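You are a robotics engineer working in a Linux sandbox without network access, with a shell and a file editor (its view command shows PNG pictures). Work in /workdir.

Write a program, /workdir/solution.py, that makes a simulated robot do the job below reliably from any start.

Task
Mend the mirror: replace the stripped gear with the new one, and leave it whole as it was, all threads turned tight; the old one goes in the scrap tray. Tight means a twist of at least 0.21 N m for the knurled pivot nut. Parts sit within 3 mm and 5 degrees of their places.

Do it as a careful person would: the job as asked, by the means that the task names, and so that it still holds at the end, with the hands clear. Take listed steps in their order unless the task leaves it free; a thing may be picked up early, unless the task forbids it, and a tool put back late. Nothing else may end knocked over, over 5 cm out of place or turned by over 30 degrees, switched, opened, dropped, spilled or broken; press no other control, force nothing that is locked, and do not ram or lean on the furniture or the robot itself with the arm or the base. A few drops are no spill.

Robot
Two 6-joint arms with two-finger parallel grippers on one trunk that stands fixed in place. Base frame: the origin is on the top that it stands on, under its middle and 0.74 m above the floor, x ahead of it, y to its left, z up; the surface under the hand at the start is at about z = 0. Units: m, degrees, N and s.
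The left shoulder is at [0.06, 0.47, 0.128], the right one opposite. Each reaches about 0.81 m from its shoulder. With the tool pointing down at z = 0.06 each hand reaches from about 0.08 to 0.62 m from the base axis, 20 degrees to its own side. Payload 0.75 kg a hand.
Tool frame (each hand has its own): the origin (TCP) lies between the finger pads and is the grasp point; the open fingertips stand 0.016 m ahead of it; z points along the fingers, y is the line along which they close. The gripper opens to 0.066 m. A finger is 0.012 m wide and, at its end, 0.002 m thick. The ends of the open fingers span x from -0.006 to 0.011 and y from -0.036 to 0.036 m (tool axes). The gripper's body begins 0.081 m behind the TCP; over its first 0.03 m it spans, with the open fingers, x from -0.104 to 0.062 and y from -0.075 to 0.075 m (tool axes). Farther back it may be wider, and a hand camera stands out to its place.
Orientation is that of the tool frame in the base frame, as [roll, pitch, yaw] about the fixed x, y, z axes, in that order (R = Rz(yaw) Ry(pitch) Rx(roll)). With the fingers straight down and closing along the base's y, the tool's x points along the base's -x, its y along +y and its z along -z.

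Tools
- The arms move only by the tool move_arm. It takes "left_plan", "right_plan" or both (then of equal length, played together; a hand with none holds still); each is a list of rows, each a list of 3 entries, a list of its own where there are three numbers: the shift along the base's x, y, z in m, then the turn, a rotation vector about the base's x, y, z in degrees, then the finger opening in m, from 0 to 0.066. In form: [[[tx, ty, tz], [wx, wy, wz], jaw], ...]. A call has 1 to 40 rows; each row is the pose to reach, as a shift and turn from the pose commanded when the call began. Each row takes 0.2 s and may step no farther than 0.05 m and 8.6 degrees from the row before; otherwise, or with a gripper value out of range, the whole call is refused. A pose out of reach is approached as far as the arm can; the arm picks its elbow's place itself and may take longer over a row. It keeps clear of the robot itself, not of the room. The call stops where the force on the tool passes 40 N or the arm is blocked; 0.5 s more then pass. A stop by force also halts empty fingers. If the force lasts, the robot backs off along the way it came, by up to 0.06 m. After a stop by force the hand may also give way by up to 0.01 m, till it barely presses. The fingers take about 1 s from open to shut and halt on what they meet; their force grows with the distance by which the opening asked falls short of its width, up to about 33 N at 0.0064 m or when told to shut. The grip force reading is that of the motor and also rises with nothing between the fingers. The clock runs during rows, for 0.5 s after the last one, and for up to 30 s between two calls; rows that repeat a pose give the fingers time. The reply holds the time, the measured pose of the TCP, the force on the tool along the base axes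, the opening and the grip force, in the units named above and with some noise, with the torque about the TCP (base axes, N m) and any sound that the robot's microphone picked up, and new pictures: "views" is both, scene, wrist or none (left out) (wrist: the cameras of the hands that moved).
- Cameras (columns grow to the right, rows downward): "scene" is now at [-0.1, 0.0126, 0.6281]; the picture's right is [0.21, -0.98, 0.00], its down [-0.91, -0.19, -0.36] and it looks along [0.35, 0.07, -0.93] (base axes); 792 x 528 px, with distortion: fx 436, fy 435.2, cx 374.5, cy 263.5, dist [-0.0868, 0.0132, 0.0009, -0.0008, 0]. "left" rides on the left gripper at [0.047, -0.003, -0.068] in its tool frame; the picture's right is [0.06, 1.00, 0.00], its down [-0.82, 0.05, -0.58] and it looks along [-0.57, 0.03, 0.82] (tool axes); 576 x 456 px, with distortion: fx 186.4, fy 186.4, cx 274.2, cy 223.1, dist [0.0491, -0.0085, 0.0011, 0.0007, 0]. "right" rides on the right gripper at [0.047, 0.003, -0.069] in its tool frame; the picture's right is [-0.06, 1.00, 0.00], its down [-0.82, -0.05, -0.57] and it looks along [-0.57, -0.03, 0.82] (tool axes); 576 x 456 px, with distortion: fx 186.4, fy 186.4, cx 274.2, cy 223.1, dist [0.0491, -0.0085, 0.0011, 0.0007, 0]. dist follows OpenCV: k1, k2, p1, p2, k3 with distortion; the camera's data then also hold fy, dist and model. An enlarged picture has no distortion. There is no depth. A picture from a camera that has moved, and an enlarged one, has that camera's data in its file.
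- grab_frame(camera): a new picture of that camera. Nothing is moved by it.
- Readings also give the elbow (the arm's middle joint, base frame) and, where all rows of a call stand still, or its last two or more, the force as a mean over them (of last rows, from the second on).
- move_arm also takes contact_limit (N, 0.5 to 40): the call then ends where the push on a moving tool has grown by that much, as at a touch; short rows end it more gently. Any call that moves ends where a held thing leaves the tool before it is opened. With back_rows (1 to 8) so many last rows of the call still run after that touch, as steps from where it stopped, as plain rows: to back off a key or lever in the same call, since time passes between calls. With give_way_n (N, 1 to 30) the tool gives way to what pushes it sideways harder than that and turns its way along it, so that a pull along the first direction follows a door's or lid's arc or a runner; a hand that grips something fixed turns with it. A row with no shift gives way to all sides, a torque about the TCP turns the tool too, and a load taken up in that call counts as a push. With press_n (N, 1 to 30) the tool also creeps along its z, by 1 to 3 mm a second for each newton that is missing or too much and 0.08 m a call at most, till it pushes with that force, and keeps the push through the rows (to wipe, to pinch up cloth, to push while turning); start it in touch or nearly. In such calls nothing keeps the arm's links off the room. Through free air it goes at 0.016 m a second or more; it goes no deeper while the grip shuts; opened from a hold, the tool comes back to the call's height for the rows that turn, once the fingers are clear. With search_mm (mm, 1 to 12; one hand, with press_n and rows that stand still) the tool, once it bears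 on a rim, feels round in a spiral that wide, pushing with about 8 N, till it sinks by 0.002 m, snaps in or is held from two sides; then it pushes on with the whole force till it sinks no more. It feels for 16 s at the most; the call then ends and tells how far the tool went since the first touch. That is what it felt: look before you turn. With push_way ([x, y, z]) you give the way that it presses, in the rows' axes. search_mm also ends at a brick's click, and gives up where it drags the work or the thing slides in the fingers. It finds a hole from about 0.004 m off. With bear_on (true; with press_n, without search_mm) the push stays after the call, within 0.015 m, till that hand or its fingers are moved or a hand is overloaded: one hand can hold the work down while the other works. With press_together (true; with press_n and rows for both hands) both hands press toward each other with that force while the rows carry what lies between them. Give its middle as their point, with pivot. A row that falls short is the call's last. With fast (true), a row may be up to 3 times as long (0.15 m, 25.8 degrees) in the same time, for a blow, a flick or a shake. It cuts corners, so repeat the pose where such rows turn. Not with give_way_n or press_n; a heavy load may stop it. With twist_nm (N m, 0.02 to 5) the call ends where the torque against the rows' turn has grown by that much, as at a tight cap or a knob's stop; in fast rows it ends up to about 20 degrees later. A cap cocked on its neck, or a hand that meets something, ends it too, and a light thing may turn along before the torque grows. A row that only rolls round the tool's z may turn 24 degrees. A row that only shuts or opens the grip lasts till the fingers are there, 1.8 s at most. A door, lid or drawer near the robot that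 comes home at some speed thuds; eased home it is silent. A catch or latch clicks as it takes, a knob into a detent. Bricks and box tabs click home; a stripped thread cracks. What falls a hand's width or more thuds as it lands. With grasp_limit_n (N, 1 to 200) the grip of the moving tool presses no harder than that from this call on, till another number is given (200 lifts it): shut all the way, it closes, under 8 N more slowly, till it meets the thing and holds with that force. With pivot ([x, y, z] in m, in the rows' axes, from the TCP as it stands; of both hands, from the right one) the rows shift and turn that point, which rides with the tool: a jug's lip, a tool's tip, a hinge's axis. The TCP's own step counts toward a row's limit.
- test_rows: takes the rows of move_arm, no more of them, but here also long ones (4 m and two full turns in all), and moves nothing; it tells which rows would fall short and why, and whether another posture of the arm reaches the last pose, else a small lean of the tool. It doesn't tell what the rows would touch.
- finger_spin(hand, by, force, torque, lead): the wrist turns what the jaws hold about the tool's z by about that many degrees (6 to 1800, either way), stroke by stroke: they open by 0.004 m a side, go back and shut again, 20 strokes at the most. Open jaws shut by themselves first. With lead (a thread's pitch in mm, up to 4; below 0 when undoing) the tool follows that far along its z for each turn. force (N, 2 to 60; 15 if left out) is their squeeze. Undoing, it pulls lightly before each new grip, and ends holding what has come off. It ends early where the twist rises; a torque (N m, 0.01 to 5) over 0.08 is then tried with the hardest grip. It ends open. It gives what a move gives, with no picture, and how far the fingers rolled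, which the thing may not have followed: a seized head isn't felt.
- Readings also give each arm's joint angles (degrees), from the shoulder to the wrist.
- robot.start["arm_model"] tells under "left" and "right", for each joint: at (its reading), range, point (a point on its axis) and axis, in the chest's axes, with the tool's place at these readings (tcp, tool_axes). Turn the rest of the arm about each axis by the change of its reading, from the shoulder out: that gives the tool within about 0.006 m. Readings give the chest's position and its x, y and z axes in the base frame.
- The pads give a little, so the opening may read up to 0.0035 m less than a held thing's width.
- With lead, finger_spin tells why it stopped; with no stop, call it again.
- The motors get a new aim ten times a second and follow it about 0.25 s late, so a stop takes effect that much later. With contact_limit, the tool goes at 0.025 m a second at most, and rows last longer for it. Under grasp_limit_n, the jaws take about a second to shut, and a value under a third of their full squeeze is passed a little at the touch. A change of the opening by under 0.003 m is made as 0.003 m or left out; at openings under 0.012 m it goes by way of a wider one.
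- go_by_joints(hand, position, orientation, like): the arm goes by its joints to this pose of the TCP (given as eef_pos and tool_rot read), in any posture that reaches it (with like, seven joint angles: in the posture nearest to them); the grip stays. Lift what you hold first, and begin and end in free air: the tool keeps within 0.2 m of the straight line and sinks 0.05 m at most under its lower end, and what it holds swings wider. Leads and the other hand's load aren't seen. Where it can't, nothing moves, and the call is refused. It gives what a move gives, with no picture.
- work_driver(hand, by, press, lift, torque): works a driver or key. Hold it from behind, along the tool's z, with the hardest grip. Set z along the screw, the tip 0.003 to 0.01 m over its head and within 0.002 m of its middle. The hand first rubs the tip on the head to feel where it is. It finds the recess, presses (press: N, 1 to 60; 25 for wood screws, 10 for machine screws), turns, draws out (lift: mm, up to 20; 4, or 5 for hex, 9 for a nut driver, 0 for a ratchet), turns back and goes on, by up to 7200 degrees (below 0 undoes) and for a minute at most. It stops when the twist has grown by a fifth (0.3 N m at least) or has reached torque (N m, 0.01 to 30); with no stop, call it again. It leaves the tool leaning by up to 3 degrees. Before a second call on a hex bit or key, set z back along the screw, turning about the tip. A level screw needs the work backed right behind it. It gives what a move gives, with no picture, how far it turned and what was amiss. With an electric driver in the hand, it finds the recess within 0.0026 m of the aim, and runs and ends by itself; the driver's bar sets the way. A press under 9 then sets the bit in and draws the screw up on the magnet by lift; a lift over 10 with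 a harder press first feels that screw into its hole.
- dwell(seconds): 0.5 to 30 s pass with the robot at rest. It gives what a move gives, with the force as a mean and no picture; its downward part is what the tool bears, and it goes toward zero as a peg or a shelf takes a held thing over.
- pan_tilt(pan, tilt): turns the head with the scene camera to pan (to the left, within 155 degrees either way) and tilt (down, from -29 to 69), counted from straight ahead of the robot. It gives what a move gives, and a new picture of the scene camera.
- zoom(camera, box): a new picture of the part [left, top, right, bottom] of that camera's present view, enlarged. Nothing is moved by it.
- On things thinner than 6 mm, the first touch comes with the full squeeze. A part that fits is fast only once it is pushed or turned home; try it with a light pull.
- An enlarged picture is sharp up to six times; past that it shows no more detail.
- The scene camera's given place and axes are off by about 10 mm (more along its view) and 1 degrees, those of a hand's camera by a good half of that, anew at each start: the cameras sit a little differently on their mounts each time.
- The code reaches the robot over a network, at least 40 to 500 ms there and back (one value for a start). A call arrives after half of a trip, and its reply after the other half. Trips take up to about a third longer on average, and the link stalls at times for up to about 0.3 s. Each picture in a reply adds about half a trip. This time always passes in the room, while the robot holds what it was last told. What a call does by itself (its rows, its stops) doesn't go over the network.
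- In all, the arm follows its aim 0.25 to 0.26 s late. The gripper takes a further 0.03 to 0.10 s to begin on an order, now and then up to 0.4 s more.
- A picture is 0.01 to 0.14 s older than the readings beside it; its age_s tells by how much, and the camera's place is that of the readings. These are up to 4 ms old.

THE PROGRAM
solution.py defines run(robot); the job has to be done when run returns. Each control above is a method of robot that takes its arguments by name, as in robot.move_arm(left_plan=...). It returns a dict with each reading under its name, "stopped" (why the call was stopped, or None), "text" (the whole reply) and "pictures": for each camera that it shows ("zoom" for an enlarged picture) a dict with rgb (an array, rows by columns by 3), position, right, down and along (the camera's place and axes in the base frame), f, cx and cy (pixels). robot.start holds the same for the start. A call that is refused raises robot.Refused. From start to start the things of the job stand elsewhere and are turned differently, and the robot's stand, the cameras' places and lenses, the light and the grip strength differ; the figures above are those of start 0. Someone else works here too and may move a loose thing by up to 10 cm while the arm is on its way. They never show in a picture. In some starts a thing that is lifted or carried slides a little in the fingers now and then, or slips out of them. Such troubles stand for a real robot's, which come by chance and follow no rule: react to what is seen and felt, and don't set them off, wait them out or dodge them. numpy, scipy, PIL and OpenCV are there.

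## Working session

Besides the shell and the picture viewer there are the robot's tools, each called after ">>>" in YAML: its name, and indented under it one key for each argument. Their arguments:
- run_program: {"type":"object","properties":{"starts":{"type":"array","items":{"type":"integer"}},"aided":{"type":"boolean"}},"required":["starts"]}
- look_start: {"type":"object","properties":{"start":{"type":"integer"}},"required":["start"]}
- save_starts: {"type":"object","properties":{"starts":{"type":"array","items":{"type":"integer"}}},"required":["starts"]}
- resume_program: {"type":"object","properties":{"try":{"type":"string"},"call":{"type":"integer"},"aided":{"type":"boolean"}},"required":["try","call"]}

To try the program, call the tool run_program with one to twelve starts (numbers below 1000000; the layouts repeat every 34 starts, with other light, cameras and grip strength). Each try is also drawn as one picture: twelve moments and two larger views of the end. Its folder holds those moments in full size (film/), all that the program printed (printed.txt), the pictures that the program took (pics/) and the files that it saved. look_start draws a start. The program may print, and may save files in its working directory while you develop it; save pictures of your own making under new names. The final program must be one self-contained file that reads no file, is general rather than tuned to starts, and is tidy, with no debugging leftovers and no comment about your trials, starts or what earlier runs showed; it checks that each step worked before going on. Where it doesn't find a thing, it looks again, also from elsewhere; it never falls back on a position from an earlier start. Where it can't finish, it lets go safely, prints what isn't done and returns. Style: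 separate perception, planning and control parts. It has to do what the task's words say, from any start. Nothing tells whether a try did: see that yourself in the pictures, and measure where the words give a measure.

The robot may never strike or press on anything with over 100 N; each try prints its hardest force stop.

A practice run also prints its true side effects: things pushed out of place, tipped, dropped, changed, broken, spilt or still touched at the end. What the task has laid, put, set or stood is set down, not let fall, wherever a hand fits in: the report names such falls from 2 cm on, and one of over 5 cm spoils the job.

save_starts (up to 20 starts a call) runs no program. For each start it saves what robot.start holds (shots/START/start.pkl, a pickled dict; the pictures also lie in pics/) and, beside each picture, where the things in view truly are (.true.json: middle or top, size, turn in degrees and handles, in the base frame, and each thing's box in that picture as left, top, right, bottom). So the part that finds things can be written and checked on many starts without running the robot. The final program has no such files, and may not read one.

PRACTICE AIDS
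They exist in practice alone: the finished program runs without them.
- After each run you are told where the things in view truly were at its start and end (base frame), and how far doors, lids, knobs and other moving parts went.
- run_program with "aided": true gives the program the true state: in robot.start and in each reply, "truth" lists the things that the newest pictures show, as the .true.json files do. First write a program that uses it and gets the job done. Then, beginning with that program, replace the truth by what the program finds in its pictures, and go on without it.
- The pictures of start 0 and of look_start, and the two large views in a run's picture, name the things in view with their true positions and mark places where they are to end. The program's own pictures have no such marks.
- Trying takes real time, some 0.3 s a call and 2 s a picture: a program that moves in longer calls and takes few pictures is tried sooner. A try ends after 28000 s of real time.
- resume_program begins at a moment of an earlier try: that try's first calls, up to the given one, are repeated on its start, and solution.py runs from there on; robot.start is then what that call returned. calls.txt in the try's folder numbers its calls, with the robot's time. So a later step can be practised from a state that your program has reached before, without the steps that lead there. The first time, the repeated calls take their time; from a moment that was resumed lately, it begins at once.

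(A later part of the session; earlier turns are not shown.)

```bash
cd /workdir && wc -l src/*.py solution.py && cat build.sh
```

```text
   292 src/a_base.py
   122 src/b_things.py
   239 src/c1_edges.py
   127 src/c2_models.py
   130 src/c3_scene.py
    56 src/d1_paths.py
   234 src/d2_plans.py
   181 src/e1_arm.py
   166 src/e2_hand.py
   130 src/f1_lookout.py
   128 src/f2_porter.py
   194 src/f3_fitter.py
   128 src/g_repair.py
  2193 solution.py
  4320 total
#!/bin/sh
# usage: build.sh [extra dev files...]  -> solution.py
cat src/*.py "$@" > solution.py
```

>>> run_program:
  starts: [1,2,3,4,5,6,7,9,10,11,13,15]
  aided: true

```text
start 1: the program ran to its end; ended at 734 s after 502 calls; force stops 0; side effects: none; picture: runs/025_start1/film.png
truly, at the start (base frame, m): new gear middle [0.274, 0.071, 0.008], turned -25.0 degrees; drive cover middle [0.135, 0.085, 0.101], turned -90.0 degrees; scrap top [0.121, -0.213, 0.004], turned -113.0 degrees; leaflet middle [0.509, 0.172, 0.133], turned -74.0 degrees; parts box middle [0.635, -0.43, 0.035], turned -85.0 degrees; scrap tray middle [0.121, -0.213, 0.014], turned -113.0 degrees
truly, at the end (base frame, m): new gear middle [0.135, 0.1, 0.076], turned -50.0 degrees; drive cover middle [0.135, 0.085, 0.101], turned -90.0 degrees; stripped gear middle [0.126, -0.224, 0.012], turned -51.0 degrees; scrap top [0.121, -0.213, 0.004], turned -113.0 degrees; scrap tray middle [0.121, -0.213, 0.014], turned -113.0 degrees; leaflet middle [0.509, 0.172, 0.133], turned -74.0 degrees; parts box middle [0.635, -0.43, 0.035], turned -85.0 degrees
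The mirror is mended, and the stripped gear lies in the scrap tray.

start 2: the program ran to its end; ended at 829 s after 552 calls; force stops 0; side effects: none; picture: runs/025_start2/film.png
truly, at the start (base frame, m): new gear middle [0.051, 0.201, 0.008], turned 133.0 degrees; drive cover middle [0.135, -0.015, 0.101], turned -90.0 degrees; scrap top [0.245, -0.322, 0.004], turned -58.0 degrees; scrap tray middle [0.245, -0.322, 0.014], turned -58.0 degrees; leaflet middle [0.36, 0.06, 0.133], turned -75.0 degrees; paint tin middle [0.645, 0.52, 0.03], turned -84.0 degrees
truly, at the end (base frame, m): new gear middle [0.135, 0.0, 0.076], turned 52.0 degrees; thrust ring middle [0.135, 0.0, 0.088], turned -45.0 degrees; pivot spring middle [0.135, 0.002, 0.105], turned -91.0 degrees; knurled pivot nut middle [0.135, 0.0, 0.124], turned 138.0 degrees; drive cover middle [0.135, -0.015, 0.101], turned -90.0 degrees; stripped gear middle [0.239, -0.321, 0.012], turned -48.0 degrees; scrap top [0.245, -0.322, 0.004], turned -58.0 degrees; scrap tray middle [0.245, -0.322, 0.014], turned -58.0 degrees; parts box middle [0.635, -0.53, 0.035], turned -85.0 degrees
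put on the pivot nut [326] TROUBLE the pivot nut slipped from the fingers
The mirror is mended, and the stripped gear lies in the scrap tray.

start 3: the program ran to its end; ended at 872 s after 497 calls; force stops 0; side effects: none; picture: runs/025_start3/film.png
truly, at the start (base frame, m): new gear middle [0.193, 0.251, 0.008], turned 107.0 degrees; drive cover middle [0.135, 0.085, 0.101], turned -90.0 degrees; scrap top [0.256, -0.154, 0.004], turned -88.0 degrees; parts box middle [0.635, -0.43, 0.035], turned -85.0 degrees
truly, at the end (base frame, m): drive cover middle [0.135, 0.085, 0.101], turned -90.0 degrees; stripped gear middle [0.263, -0.166, 0.012], turned -5.0 degrees; scrap top [0.256, -0.154, 0.004], turned -88.0 degrees; scrap tray middle [0.256, -0.154, 0.014], turned -88.0 degrees; parts box middle [0.635, -0.43, 0.035], turned -85.0 degrees
The mirror is mended, and the stripped gear lies in the scrap tray.

start 4: the program ran to its end; ended at 756 s after 494 calls; force stops 0; side effects: none; picture: runs/025_start4/film.png
truly, at the start (base frame, m): new gear middle [0.036, 0.257, 0.008], turned -169.0 degrees; drive cover middle [0.135, 0.085, 0.101], turned -90.0 degrees; scrap top [0.042, -0.235, 0.004], turned -127.0 degrees; paint tin middle [0.645, 0.62, 0.03], turned -84.0 degrees; parts box middle [0.635, -0.43, 0.035], turned -85.0 degrees
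truly, at the end (base frame, m): drive cover middle [0.135, 0.085, 0.101], turned -90.0 degrees; stripped gear middle [0.044, -0.232, 0.012], turned -36.0 degrees; scrap top [0.042, -0.235, 0.004], turned -127.0 degrees; scrap tray middle [0.042, -0.235, 0.014], turned -127.0 degrees; parts box middle [0.635, -0.43, 0.035], turned -85.0 degrees
lay the stripped gear in the scrap tray [459] TROUBLE the stripped gear is not where it was
The mirror is mended, and the stripped gear lies in the scrap tray.

start 5: the program ran to its end; ended at 780 s after 499 calls; force stops 0; side effects: none; picture: runs/025_start5/film.png
truly, at the start (base frame, m): new gear middle [0.135, -0.347, 0.008], turned 78.0 degrees; drive cover middle [0.165, -0.135, 0.101], turned 90.0 degrees; scrap top [0.111, 0.131, 0.004], turned 118.0 degrees
truly, at the end (base frame, m): drive cover middle [0.165, -0.135, 0.101], turned 90.0 degrees; stripped gear middle [0.094, 0.158, 0.012], turned 129.0 degrees; scrap top [0.111, 0.131, 0.004], turned 118.0 degrees
The mirror is mended, and the stripped gear lies in the scrap tray.

start 6: the program ran to its end; ended at 973 s after 624 calls; force stops 0; side effects: none; picture: runs/025_start6/film.png
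truly, at the start (base frame, m): new gear middle [0.092, -0.332, 0.008], turned -130.0 degrees; drive cover middle [0.165, -0.085, 0.101], turned 90.0 degrees; scrap top [0.191, 0.214, 0.004], turned 119.0 degrees; scrap tray middle [0.191, 0.214, 0.014], turned 119.0 degrees
truly, at the end (base frame, m): drive cover middle [0.165, -0.085, 0.101], turned 90.0 degrees; stripped gear middle [0.2, 0.24, 0.012], turned 24.0 degrees; scrap top [0.191, 0.214, 0.004], turned 119.0 degrees; scrap tray middle [0.191, 0.214, 0.014], turned 119.0 degrees
lay the stripped gear in the scrap tray [589] TROUBLE the left camera does not show the fingers
The mirror is mended, and the stripped gear lies in the scrap tray.

start 7: the program ran to its end; ended at 772 s after 519 calls; force stops 0; side effects: none; picture: runs/025_start7/film.png
truly, at the start (base frame, m): new gear middle [0.022, 0.25, 0.008], turned 7.0 degrees; drive cover middle [0.135, 0.085, 0.101], turned -90.0 degrees; scrap top [0.008, -0.208, 0.004], turned -93.0 degrees; leaflet middle [0.451, 0.155, 0.133], turned -102.0 degrees; parts box middle [0.635, -0.43, 0.035], turned -85.0 degrees
truly, at the end (base frame, m): drive cover middle [0.135, 0.085, 0.101], turned -90.0 degrees; stripped gear middle [0.009, -0.206, 0.012], turned -21.0 degrees; scrap top [0.008, -0.208, 0.004], turned -93.0 degrees; leaflet middle [0.451, 0.155, 0.133], turned -102.0 degrees; scrap tray middle [0.008, -0.208, 0.014], turned -93.0 degrees; parts box middle [0.635, -0.43, 0.035], turned -85.0 degrees
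The mirror is mended, and the stripped gear lies in the scrap tray.

start 9: the program ran to its end; ended at 787 s after 523 calls; force stops 0; side effects: dm worn is still touched; picture: runs/025_start9/film.png
truly, at the start (base frame, m): new gear middle [0.202, 0.24, 0.008], turned -84.0 degrees; drive cover middle [0.135, 0.085, 0.101], turned -90.0 degrees; scrap top [0.077, -0.231, 0.004], turned -97.0 degrees; leaflet middle [0.368, 0.119, 0.133], turned -89.0 degrees; parts box middle [0.635, -0.43, 0.035], turned -85.0 degrees
truly, at the end (base frame, m): thrust ring middle [0.135, 0.1, 0.088], turned -94.0 degrees; pivot spring middle [0.135, 0.1, 0.105], turned -136.0 degrees; drive cover middle [0.135, 0.085, 0.101], turned -90.0 degrees; stripped gear middle [0.132, 0.086, 0.209], turned -65.0 degrees; scrap top [0.077, -0.231, 0.004], turned -97.0 degrees; leaflet middle [0.368, 0.119, 0.133], turned -89.0 degrees; scrap tray middle [0.077, -0.231, 0.014], turned -97.0 degrees
put on the thrust ring [233] TROUBLE the thrust ring is not where it was
lay the stripped gear in the scrap tray [505] TROUBLE there is no room for the hand over the tray
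lay the stripped gear in the scrap tray [508] TROUBLE there is no room for the hand over the tray
lay the stripped gear in the scrap tray [511] TROUBLE there is no room for the hand over the tray
lay the stripped gear in the scrap tray [514] TROUBLE there is no room for the hand over the tray
lay the stripped gear in the scrap tray [517] TROUBLE there is no room for the hand over the tray
lay the stripped gear in the scrap tray [520] TROUBLE there is no room for the hand over the tray
Stopped: there is no room for the hand over the tray. Not done: lay the stripped gear in the scrap tray; clear the hands.

start 10: the program ran to its end; ended at 37 s after 29 calls; force stops 0; side effects: none; picture: runs/025_start10/film.png
truly, at the start (base frame, m): new gear middle [0.05, -0.22, 0.008], turned 73.0 degrees; drive cover middle [0.115, -0.035, 0.101], turned 90.0 degrees; scrap top [0.228, 0.267, 0.004], turned 109.0 degrees; scrap tray middle [0.228, 0.267, 0.014], turned 109.0 degrees
truly, at the end (base frame, m): new gear middle [0.05, -0.22, 0.008], turned 73.0 degrees; drive cover middle [0.115, -0.035, 0.101], turned 90.0 degrees; scrap top [0.228, 0.267, 0.004], turned 109.0 degrees; scrap tray middle [0.228, 0.267, 0.014], turned 109.0 degrees
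look over the bench [3] TROUBLE there is no room for the hand to look from
look over the bench [7] TROUBLE there is no room for the hand to look from
look over the bench [11] TROUBLE there is no room for the hand to look from
look over the bench [15] TROUBLE there is no room for the hand to look from
look over the bench [19] TROUBLE there is no room for the hand to look from
look over the bench [23] TROUBLE there is no room for the hand to look from
Stopped: there is no room for the hand to look from. Not done: look over the bench; take off the drive cover; take off the pivot nut; take off the pivot spring; take off the thrust ring; take off the stripped gear; put on the new gear; put on the thrust ring; put on the pivot spring; put on the pivot nut; put on the drive cover; lay the stripped gear in the scrap tray; clear the hands.

start 11: the program ran to its end; ended at 66 s after 49 calls; force stops 0; side effects: none; picture: runs/025_start11/film.png
truly, at the start (base frame, m): new gear middle [0.331, -0.145, 0.008], turned 112.0 degrees; drive cover middle [0.215, -0.135, 0.101], turned 90.0 degrees; scrap top [0.14, 0.223, 0.004], turned 59.0 degrees
truly, at the end (base frame, m): new gear middle [0.331, -0.145, 0.008], turned 112.0 degrees; drive cover middle [0.216, -0.136, 0.107], turned 104.0 degrees; scrap top [0.14, 0.223, 0.004], turned 59.0 degrees; scrap tray middle [0.14, 0.223, 0.014], turned 59.0 degrees
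take off the drive cover [26] TROUBLE the drive cover slipped from the fingers
take off the drive cover [30] TROUBLE the hand's camera has lost the mirror
take off the drive cover [34] TROUBLE the hand's camera has lost the mirror
take off the drive cover [38] TROUBLE the hand's camera has lost the mirror
take off the drive cover [42] TROUBLE the hand's camera has lost the mirror
take off the drive cover [46] TROUBLE the hand's camera has lost the mirror
Stopped: the hand's camera has lost the mirror. Not done: take off the drive cover; take off the pivot nut; take off the pivot spring; take off the thrust ring; take off the stripped gear; put on the new gear; put on the thrust ring; put on the pivot spring; put on the pivot nut; put on the drive cover; lay the stripped gear in the scrap tray; clear the hands.

start 13: the program ran to its end; ended at 673 s after 470 calls; force stops 0; side effects: none; picture: runs/025_start13/film.png
truly, at the start (base frame, m): new gear middle [0.072, 0.251, 0.008], turned -59.0 degrees; drive cover middle [0.135, 0.085, 0.101], turned -90.0 degrees; scrap top [0.127, -0.229, 0.004], turned -115.0 degrees; leaflet middle [0.43, 0.05, 0.133], turned -73.0 degrees; scrap tray middle [0.127, -0.229, 0.014], turned -115.0 degrees; parts box middle [0.635, -0.43, 0.035], turned -85.0 degrees
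truly, at the end (base frame, m): drive cover middle [0.135, 0.085, 0.101], turned -90.0 degrees; stripped gear middle [0.132, -0.259, 0.012], turned 12.0 degrees; scrap top [0.127, -0.228, 0.004], turned -115.0 degrees; scrap tray middle [0.127, -0.228, 0.014], turned -115.0 degrees
The mirror is mended, and the stripped gear lies in the scrap tray.

start 15: the program ran to its end; ended at 810 s after 509 calls; force stops 0; side effects: none; picture: runs/025_start15/film.png
truly, at the start (base frame, m): new gear middle [0.201, 0.241, 0.008], turned 35.0 degrees; drive cover middle [0.135, -0.015, 0.101], turned -90.0 degrees; scrap top [0.068, -0.271, 0.004], turned -107.0 degrees; leaflet middle [0.428, -0.083, 0.133], turned -73.0 degrees; scrap tray middle [0.068, -0.271, 0.014], turned -107.0 degrees
truly, at the end (base frame, m): new gear middle [0.135, 0.0, 0.076], turned 72.0 degrees; drive cover middle [0.135, -0.015, 0.101], turned -90.0 degrees; stripped gear middle [0.056, -0.272, 0.012], turned 21.0 degrees; scrap top [0.068, -0.271, 0.004], turned -107.0 degrees; scrap tray middle [0.068, -0.271, 0.014], turned -107.0 degrees; parts box middle [0.635, -0.53, 0.035], turned -85.0 degrees
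The mirror is mended, and the stripped gear lies in the scrap tray.
```

```bash
cd /workdir && cat src/a_base.py src/b_things.py
```

```text
"""Replace the stripped gear in a door mirror's fold drive.

The drive is a stack on a post (gear, thrust ring, spring, knurled nut) under a cover.
The arm on the post's side takes the stack apart and builds it up again with the new
gear; the old gear goes to the scrap tray, by way of the other arm where that is needed.

Parts of this file: geometry, the things, perception, planning, control, the job.
Units are metres, radians and newtons. Poses are 4 x 4 matrices.
"""
from contextlib import suppress
from copy import copy
from dataclasses import dataclass
from functools import partial

import cv2
import numpy as np
from scipy import ndimage
from scipy.optimize import least_squares
from scipy.spatial import Delaunay
from scipy.spatial.transform import Rotation


class Trouble(Exception):
    """A step could not be done."""


# ======================================================================================
# Geometry
# ======================================================================================

DEG = np.pi / 180
UP = np.array([0.0, 0.0, 1.0])


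def turn(vector):
    """Rotation matrix of a rotation vector."""
    return cv2.Rodrigues(np.array(vector, float))[0]


def turn_vector(matrix):
    return Rotation.from_matrix(matrix).as_rotvec()


def about_z(angle):
    c, s = np.cos(angle), np.sin(angle)
    return np.array([[c, -s, 0], [s, c, 0], [0, 0, 1]])


def about_y(angle):
    c, s = np.cos(angle), np.sin(angle)
    return np.array([[c, 0, s], [0, 1, 0], [-s, 0, c]])


def pose(position=(0, 0, 0), axes=None):
    result = np.eye(4)
    result[:3, 3] = position
    if axes is not None:
        result[:3, :3] = axes
    return result


def inverse(frame):
    return pose(-frame[:3, :3].T @ frame[:3, 3], frame[:3, :3].T)


def place(frame, points):
    """Points given in a frame, seen from outside it."""
    return np.asarray(points, float) @ frame[:3, :3].T + frame[:3, 3]


def shifted(frame, shift):
    return pose(shift) @ frame


def raised(frame, height):
    return shifted(frame, height * UP)


def nudged(frame, step):
    """The frame turned about its origin by step[:3] and shifted by step[3:]."""
    return pose(frame[:3, 3] + step[3:], turn(step[:3]) @ frame[:3, :3])


def difference(frame, other):
    """The step that nudges the other frame onto this one."""
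    return np.r_[turn_vector(frame[:3, :3] @ other[:3, :3].T), frame[:3, 3] - other[:3, 3]]


def upright(position, heading=0.0):
    return pose(position, about_z(heading))


def hanging(position, heading):
    """Tool pose with the fingers straight down and the tool's x along the heading."""
    return pose(position, about_z(heading) @ np.diag([1.0, -1.0, -1.0]))


def heading_of(frame):
    return np.arctan2(frame[1, 0], frame[0, 0])


def levelled(frame, height=0.0):
    """The frame stood upright at a height over the table."""
    return upright([frame[0, 3], frame[1, 3], height], heading_of(frame))


def tilt_of(frame):
    """Angle between the frame's z axis and the vertical, up or down."""
    return np.arccos(min(1.0, abs(frame[2, 2])))


def wrapped(angle):
    return (angle + np.pi) % (2 * np.pi) - np.pi


def unit(vectors):
    return vectors / np.maximum(np.linalg.norm(vectors, axis=-1, keepdims=True), 1e-12)


def length(vector):
    return float(np.linalg.norm(vector))


def grid(*axes):
    return np.stack(np.meshgrid(*axes, indexing="ij"), -1).reshape(-1, len(axes))


def rounded(points, radius):
    """Points on a ball round each of these points."""
    return (np.asarray(points)[:, None] + radius * unit(grid(*[[-1.0, 0.0, 1.0]] * 3))).reshape(-1, 3)


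class Kinematics:
    """One arm's chain: base, shoulder, elbow, forearm roll, wrist pitch, tool roll."""

    UPPER_ARM, FOREARM, HAND, CRANK = 0.3059, 0.300, 0.1997, 11.25 * DEG
    LOW = np.array([-170, -100, 20, -170, 12, -170]) * DEG
    HIGH = np.array([170, 68, 172, 170, 123, 170]) * DEG

    def __init__(self, side):
        self.shoulder = np.array([0.06, 0.47 * side, 0.128])

    def links(self, joints):
        """The elbow, the wrist and the tool's pose at these joint angles."""
        base = about_z(joints[0])
        forearm = base @ about_y(joints[1] + joints[2])
        axes = forearm @ about_z(joints[3]) @ about_y(joints[4]) @ about_z(joints[5])
        elbow = self.shoulder + self.UPPER_ARM * (base @ about_y(joints[1] + self.CRANK))[:, 2]
        wrist = elbow + self.FOREARM * forearm[:, 2]
        return elbow, wrist, pose(wrist + self.HAND * axes[:, 2], axes)

    def tool(self, joints):
        return self.links(joints)[2]

    def joints(self, tool):
        """Joint angles for a tool pose, elbow up; the arm is stretched if it is too far."""
        upper, fore = self.UPPER_ARM, self.FOREARM
        wrist = tool[:3, 3] - self.HAND * tool[:3, 2] - self.shoulder
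        bend = np.arccos(np.clip((wrist @ wrist - upper**2 - fore**2) / (2 * upper * fore), -1, 1))
        lean = (np.arctan2(np.hypot(*wrist[:2]), wrist[2])
                - np.arctan2(fore * np.sin(bend), upper + fore * np.cos(bend)))
        base = np.arctan2(wrist[1], wrist[0])
        rest = (about_z(base) @ about_y(lean + bend)).T @ tool[:3, :3]
        return np.array([base, lean - self.CRANK, bend + self.CRANK,
                         np.arctan2(rest[1, 2], rest[0, 2]), np.arccos(np.clip(rest[2, 2], -1, 1)),
                         np.arctan2(rest[2, 1], -rest[2, 0])])

    def allows(self, joints):
        return bool(np.all(joints > self.LOW) and np.all(joints < self.HIGH))


class Solid:
    """A box, or an upright cylinder, about the origin of its frame."""

    def __init__(self, frame, half, round_=False, bevel=0.0):
        self.frame, self.half, self.round, self.bevel = frame, np.array(half, float), round_, bevel

    @classmethod
    def box(cls, low, high, bevel=0.0):
        low, high = np.array(low, float), np.array(high, float)
        return cls(pose((low + high) / 2), (high - low) / 2, bevel=bevel)

    @classmethod
    def drum(cls, x, y, radius, bottom, top):
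        return cls(pose([x, y, (bottom + top) / 2]), [radius, radius, (top - bottom) / 2], True)

    def moved(self, frame):
        return Solid(frame @ self.frame, self.half, self.round, self.bevel)

    def grown(self, margin):
        return Solid(self.frame, self.half + margin, self.round, self.bevel)

    @property
    def top(self):
        return self.frame[2, 3] + abs(self.frame[2, :3]) @ self.half

    @property
    def corners(self):
        """Points whose convex hull is the solid."""
        if self.round:
            ends = [circle(self.half[0], height, 16)[:, :3] for height in (-self.half[2], self.half[2])]
            return place(self.frame, np.vstack(ends))
        core = grid(*np.c_[self.bevel - self.half, self.half - self.bevel])
        return place(self.frame, rounded(core, self.bevel))

    def distance(self, points):
        """Distance of each point from the surface, below zero inside."""
        local = (points - self.frame[:3, 3]) @ self.frame[:3, :3]
        if self.round:
            over = np.stack([np.hypot(local[..., 0], local[..., 1]), abs(local[..., 2])], -1)
            over = over - self.half[1:]
        else:
            over = abs(local) - self.half + self.bevel
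        outside = np.linalg.norm(np.maximum(over, 0), axis=-1)
        return outside + np.minimum(over.max(-1), 0) - self.bevel

    def hides(self, eye, points, slack=0.0012):
        """Whether the solid stands between the eye and each point."""
        start = place(inverse(self.frame), eye)
        way = (points - eye) @ self.frame[:3, :3]
        way = np.where(abs(way) < 1e-9, 1e-9, way)
        near, far = (-self.half - start) / way, (self.half - start) / way
        enter, leave = np.minimum(near, far).max(1), np.maximum(near, far).min(1)
        if self.round:
            a, b = (way[:, :2] ** 2).sum(1), way[:, :2] @ start[:2]
            root = np.sqrt(np.maximum(b * b - a * (start[:2] @ start[:2] - self.half[0] ** 2), 0))
            enter, leave = np.maximum(enter, (-b - root) / a), np.minimum(leave, (-b + root) / a)
        return (enter < np.minimum(leave, 1 - slack / np.linalg.norm(way, axis=1))) & (leave > 0)


# An outline is an array with one row per edge sample: the point, the edge's direction
# and a shade. Seen along the edge from the camera's side, shade 1 means darker on the
# left, -1 darker on the right, and 0 that it may be either.

def segment(start, end, count, shade=0):
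    start, end = np.array(start, float), np.array(end, float)
    share = (np.arange(count)[:, None] + 0.5) / count
    return np.c_[start + share * (end - start), np.tile(unit(end - start), (count, 1)),
                 np.full(count, shade)]


def circle(radius, height, count, shade=0, middle=(0.0, 0.0)):
    angle = np.arange(count) * 2 * np.pi / count
    cos, sin, flat = np.cos(angle), np.sin(angle), np.zeros(count)
    return np.c_[middle[0] + radius * cos, middle[1] + radius * sin, flat + height,
                 -sin, cos, flat, flat + shade]


def polygon(corners, spacing, shade=0, trim=0.0):
    """The sides of a closed polygon, leaving out a length at each corner."""
    corners = np.array(corners, float)
    sides = []
    for start, end in zip(corners, np.roll(corners, -1, 0)):
        cut = trim * unit(end - start)
        count = max(1, round((length(end - start) - 2 * trim) / spacing))
        sides.append(segment(start + cut, end - cut, count, shade))
    return np.vstack(sides)


def rectangle(x0, x1, half_y, height, spacing, shade=0, trim=0.0):
    corners = [(x0, -half_y, height), (x1, -half_y, height), (x1, half_y, height), (x0, half_y, height)]
    return polygon(corners, spacing, shade, trim)


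def moved_outline(frame, outline):
    return np.c_[place(frame, outline[:, :3]), outline[:, 3:6] @ frame[:3, :3].T, outline[:, 6]]


def box_outline(box, eye, spacing, shade=1, creases=False):
    """The silhouette of a box with rounded edges, and its creases if they are wanted."""
    viewer, core, edges = place(inverse(box.frame), eye), box.half - box.bevel, []
    for along, first, second in ((0, 1, 2), (1, 2, 0), (2, 0, 1)):
        for signs in ((1, 1), (1, -1), (-1, 1), (-1, -1)):
            corner, run = np.zeros(3), np.zeros(3)
            corner[[first, second]], run[along] = core[[first, second]] * signs, core[along]
            facing = viewer[[first, second]] * signs > box.half[[first, second]]
            count = max(1, round(2 * core[along] / spacing))
            if facing[0] != facing[1]:
                outward = unit(np.cross(run, viewer - corner))
                if outward @ corner < 0:
                    outward, run = -outward, -run
                corner = corner + box.bevel * outward
                edges.append(segment(corner - run, corner + run, count, shade))
            elif facing[0] and creases:
                edges.append(segment(corner - run, corner + run, max(1, count // 2)))
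    return moved_outline(box.frame, np.vstack(edges))


def unhidden(outline, eye, solids):
    hidden = np.any([solid.hides(eye, outline[:, :3]) for solid in solids], 0)
    return outline[~hidden]


# ======================================================================================
# The things
# ======================================================================================

# The fingers, in the tool frame. They taper toward their tips, which touch first.
WIDE_OPEN = 0.066
TIP_AHEAD, TIP_NEAR, TIP_FAR, TIP_THICKNESS = 0.016, 0.0087, -0.0011, 0.0019
FINGER_BACK = np.array([-0.362, 0.1016, -1.0])
FINGER_RIDGE = np.array([0.2024, 0.44, -1.0])


def finger_corners(gap, depth):
    """Corners of the cross-section of the finger on the +y side, this far behind its tip."""
    far, inner = TIP_FAR + depth * FINGER_BACK[0], gap / 2 + depth * FINGER_BACK[1]
    near, outer = TIP_NEAR + depth * FINGER_RIDGE[0], gap / 2 + TIP_THICKNESS + depth * FINGER_RIDGE[1]
    return np.array([[x, y, TIP_AHEAD - depth] for x in (far, near) for y in (inner, outer)])


def hand_points(gap):
    """Points on the fingers, the gripper's body and the camera."""
    fingers = [finger_corners(gap, depth) * [1, side, 1] for side in (-1, 1) for depth in np.arange(0, 0.09, 0.008)]
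    back = [-0.081, -0.11, -0.14]
    return np.vstack([*fingers,
                      grid([0.035, 0.066], [-0.024, 0.0, 0.024], [-0.056, -0.08]),
                      grid([-0.036, 0.0, 0.036], np.linspace(-0.076, 0.076, 7), back),
                      grid(np.linspace(-0.104, 0.068, 8), [-0.034, 0.0, 0.034], back)])


ARM_RADIUS = 0.042
ROBOT_BODY = (Solid.drum(0.0, 0.0, 0.054, 0.0, 0.05), Solid.drum(0.0, 0.0, 0.040, 0.0, 0.11),
              Solid.drum(-0.005, 0.0, 0.032, 0.0, 0.7),
              *(Solid.drum(0.06, y, radius, 0.0, top)
                for y in (-0.47, 0.47) for radius, top in ((0.108, 0.022), (0.088, 0.06), (0.066, 0.17))),
              *(Solid.box([-0.14, y - 0.06, 0.0], [0.0, y + 0.06, 0.11]) for y in (-0.47, 0.47)))

# The scrap tray. Its frame lies on the table under its middle, x along its length.
TRAY = Solid.box([-0.065, -0.050, 0.0], [0.065, 0.050, 0.028])
TRAY_FLOOR = 0.004
TRAY_BOTTOM = Solid.box([-0.065, -0.050, 0.0], [0.065, 0.050, TRAY_FLOOR])
TRAY_WALLS = (*(Solid.box([x - 0.002, -0.050, 0.0], [x + 0.002, 0.050, 0.028]) for x in (-0.063, 0.063)),
              *(Solid.box([-0.065, y - 0.002, 0.0], [0.065, y + 0.002, 0.028]) for y in (-0.048, 0.048)))

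# The board with the repair leaflet. Its frame lies under the middle of its front edge, x toward its back.
BOARD_LEAN = 27 * DEG
BOARD = (Solid.box([-0.008, -0.22, 0.0], [0.04, 0.22, 0.305]).moved(pose(axes=about_y(BOARD_LEAN))),
         Solid.box([0.07, -0.22, 0.0], [0.20, 0.22, 0.14]))

# The mirror on its plate. Its frame lies on the table under the post, x toward the mirror's head.
PLATE = Solid.box([-0.110, -0.062, 0.0], [0.1003, 0.062, 0.011])
BRACKET = Solid.box([-0.096, -0.058, 0.011], [-0.084, 0.058, 0.078])
SAIL = Solid.box([-0.084, -0.050, 0.011], [-0.064, 0.055, 0.080])
STALK = Solid.box([-0.070, -0.032, 0.011], [0.060, 0.032, 0.052])
CARRIER = Solid.box([-0.031, -0.0291, 0.052], [0.085, 0.0291, 0.0594])
RIM = Solid.box([-0.0247, -0.0246, 0.0594], [0.0535, 0.0246, 0.0668])
MOTOR = Solid.drum(0.0413, 0.0, 0.010, 0.06, 0.096)
HEAD = Solid.box([0.070, -0.038, 0.048], [0.275, 0.040, 0.170], bevel=0.02)
BOLTS = grid([-0.050, 0.085], [-0.049, 0.049], [0.015])
POST_TOP, POST_RADIUS, SHANK_TOP, SHANK_RADIUS = 0.1316, 0.0053, 0.111, 0.008
SHANK = Solid.drum(0.0, 0.0, SHANK_RADIUS, 0.06, SHANK_TOP)
THREAD = Solid.drum(0.0, 0.0, POST_RADIUS - 0.0003, 0.06, POST_TOP)
MIRROR_BODY = (PLATE, BRACKET, SAIL, STALK, CARRIER, RIM, MOTOR, HEAD, SHANK, THREAD)


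@dataclass(frozen=True, eq=False)
class Part:
    """A part of the drive. Its frame lies in the middle of its underside, z up.

    radius is half of its width in the grip, seat its height when mounted, and grip_height
    where the fingertips take it. rims are the circles at its top, as radius and depth.
    """
    name: str
    radius: float
    height: float
    seat: float
    grip_height: float
    rims: tuple = ()
    teeth: int = 0

    @property
    def body(self):
        if self is COVER:
            return Solid.box([-0.043, -0.028, 0.0], [0.043, 0.028, self.height], bevel=0.0045)
        return Solid.drum(0.0, 0.0, self.radius, 0.0, self.height)

    @property
    def points(self):
        """Points round its top and bottom edges."""
        if self is COVER:
            return grid(np.linspace(-0.043, 0.043, 5), [-0.028, 0.028], [0.0, self.height / 2, self.height])
        return np.vstack([circle(self.radius, height, 12)[:, :3] for height in (0.0, self.height)])

    @property
    def phases(self):
        """The turns at which its outline has to be tried."""
        return np.arange(4) * np.pi / 2 / self.teeth if self.teeth else [0.0]

    @property
    def opening(self):
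        """How far the fingers open to pass it."""
        return min(WIDE_OPEN, 2 * self.radius + 0.018)

    @property
    def parting(self):
        """How far the fingers open to let go of it."""
        return min(WIDE_OPEN, 2 * self.radius + 0.009)

    @property
    def mounted(self):
        """Its pose in the mirror's frame."""
        return pose([0.016 if self is COVER else 0.0, 0.0, self.seat])


OLD_GEAR = Part("stripped gear", 0.020, 0.015, 0.068, 0.005, ((0.0091, 0.0),), 24)
NEW_GEAR = Part("new gear", 0.020, 0.015, 0.068, 0.005, ((0.0091, 0.0),), 24)
RING = Part("thrust ring", 0.018, 0.010, 0.083, 0.003,
            ((0.018, 0.0007), (0.0173, 0.0), (0.0095, 0.0), (0.0082, 0.001)))
SPRING = Part("pivot spring", 0.014, 0.024, 0.093, 0.011, ((0.0138, 0.0015), (0.0108, 0.0015)))
NUT = Part("pivot nut", 0.016, 0.014, 0.1168, 0.003,
           ((0.016, 0.0005), (0.0155, 0.0), (0.0072, 0.0), (0.0063, 0.0009)))
COVER = Part("drive cover", 0.028, 0.078, 0.0622, 0.050)
```

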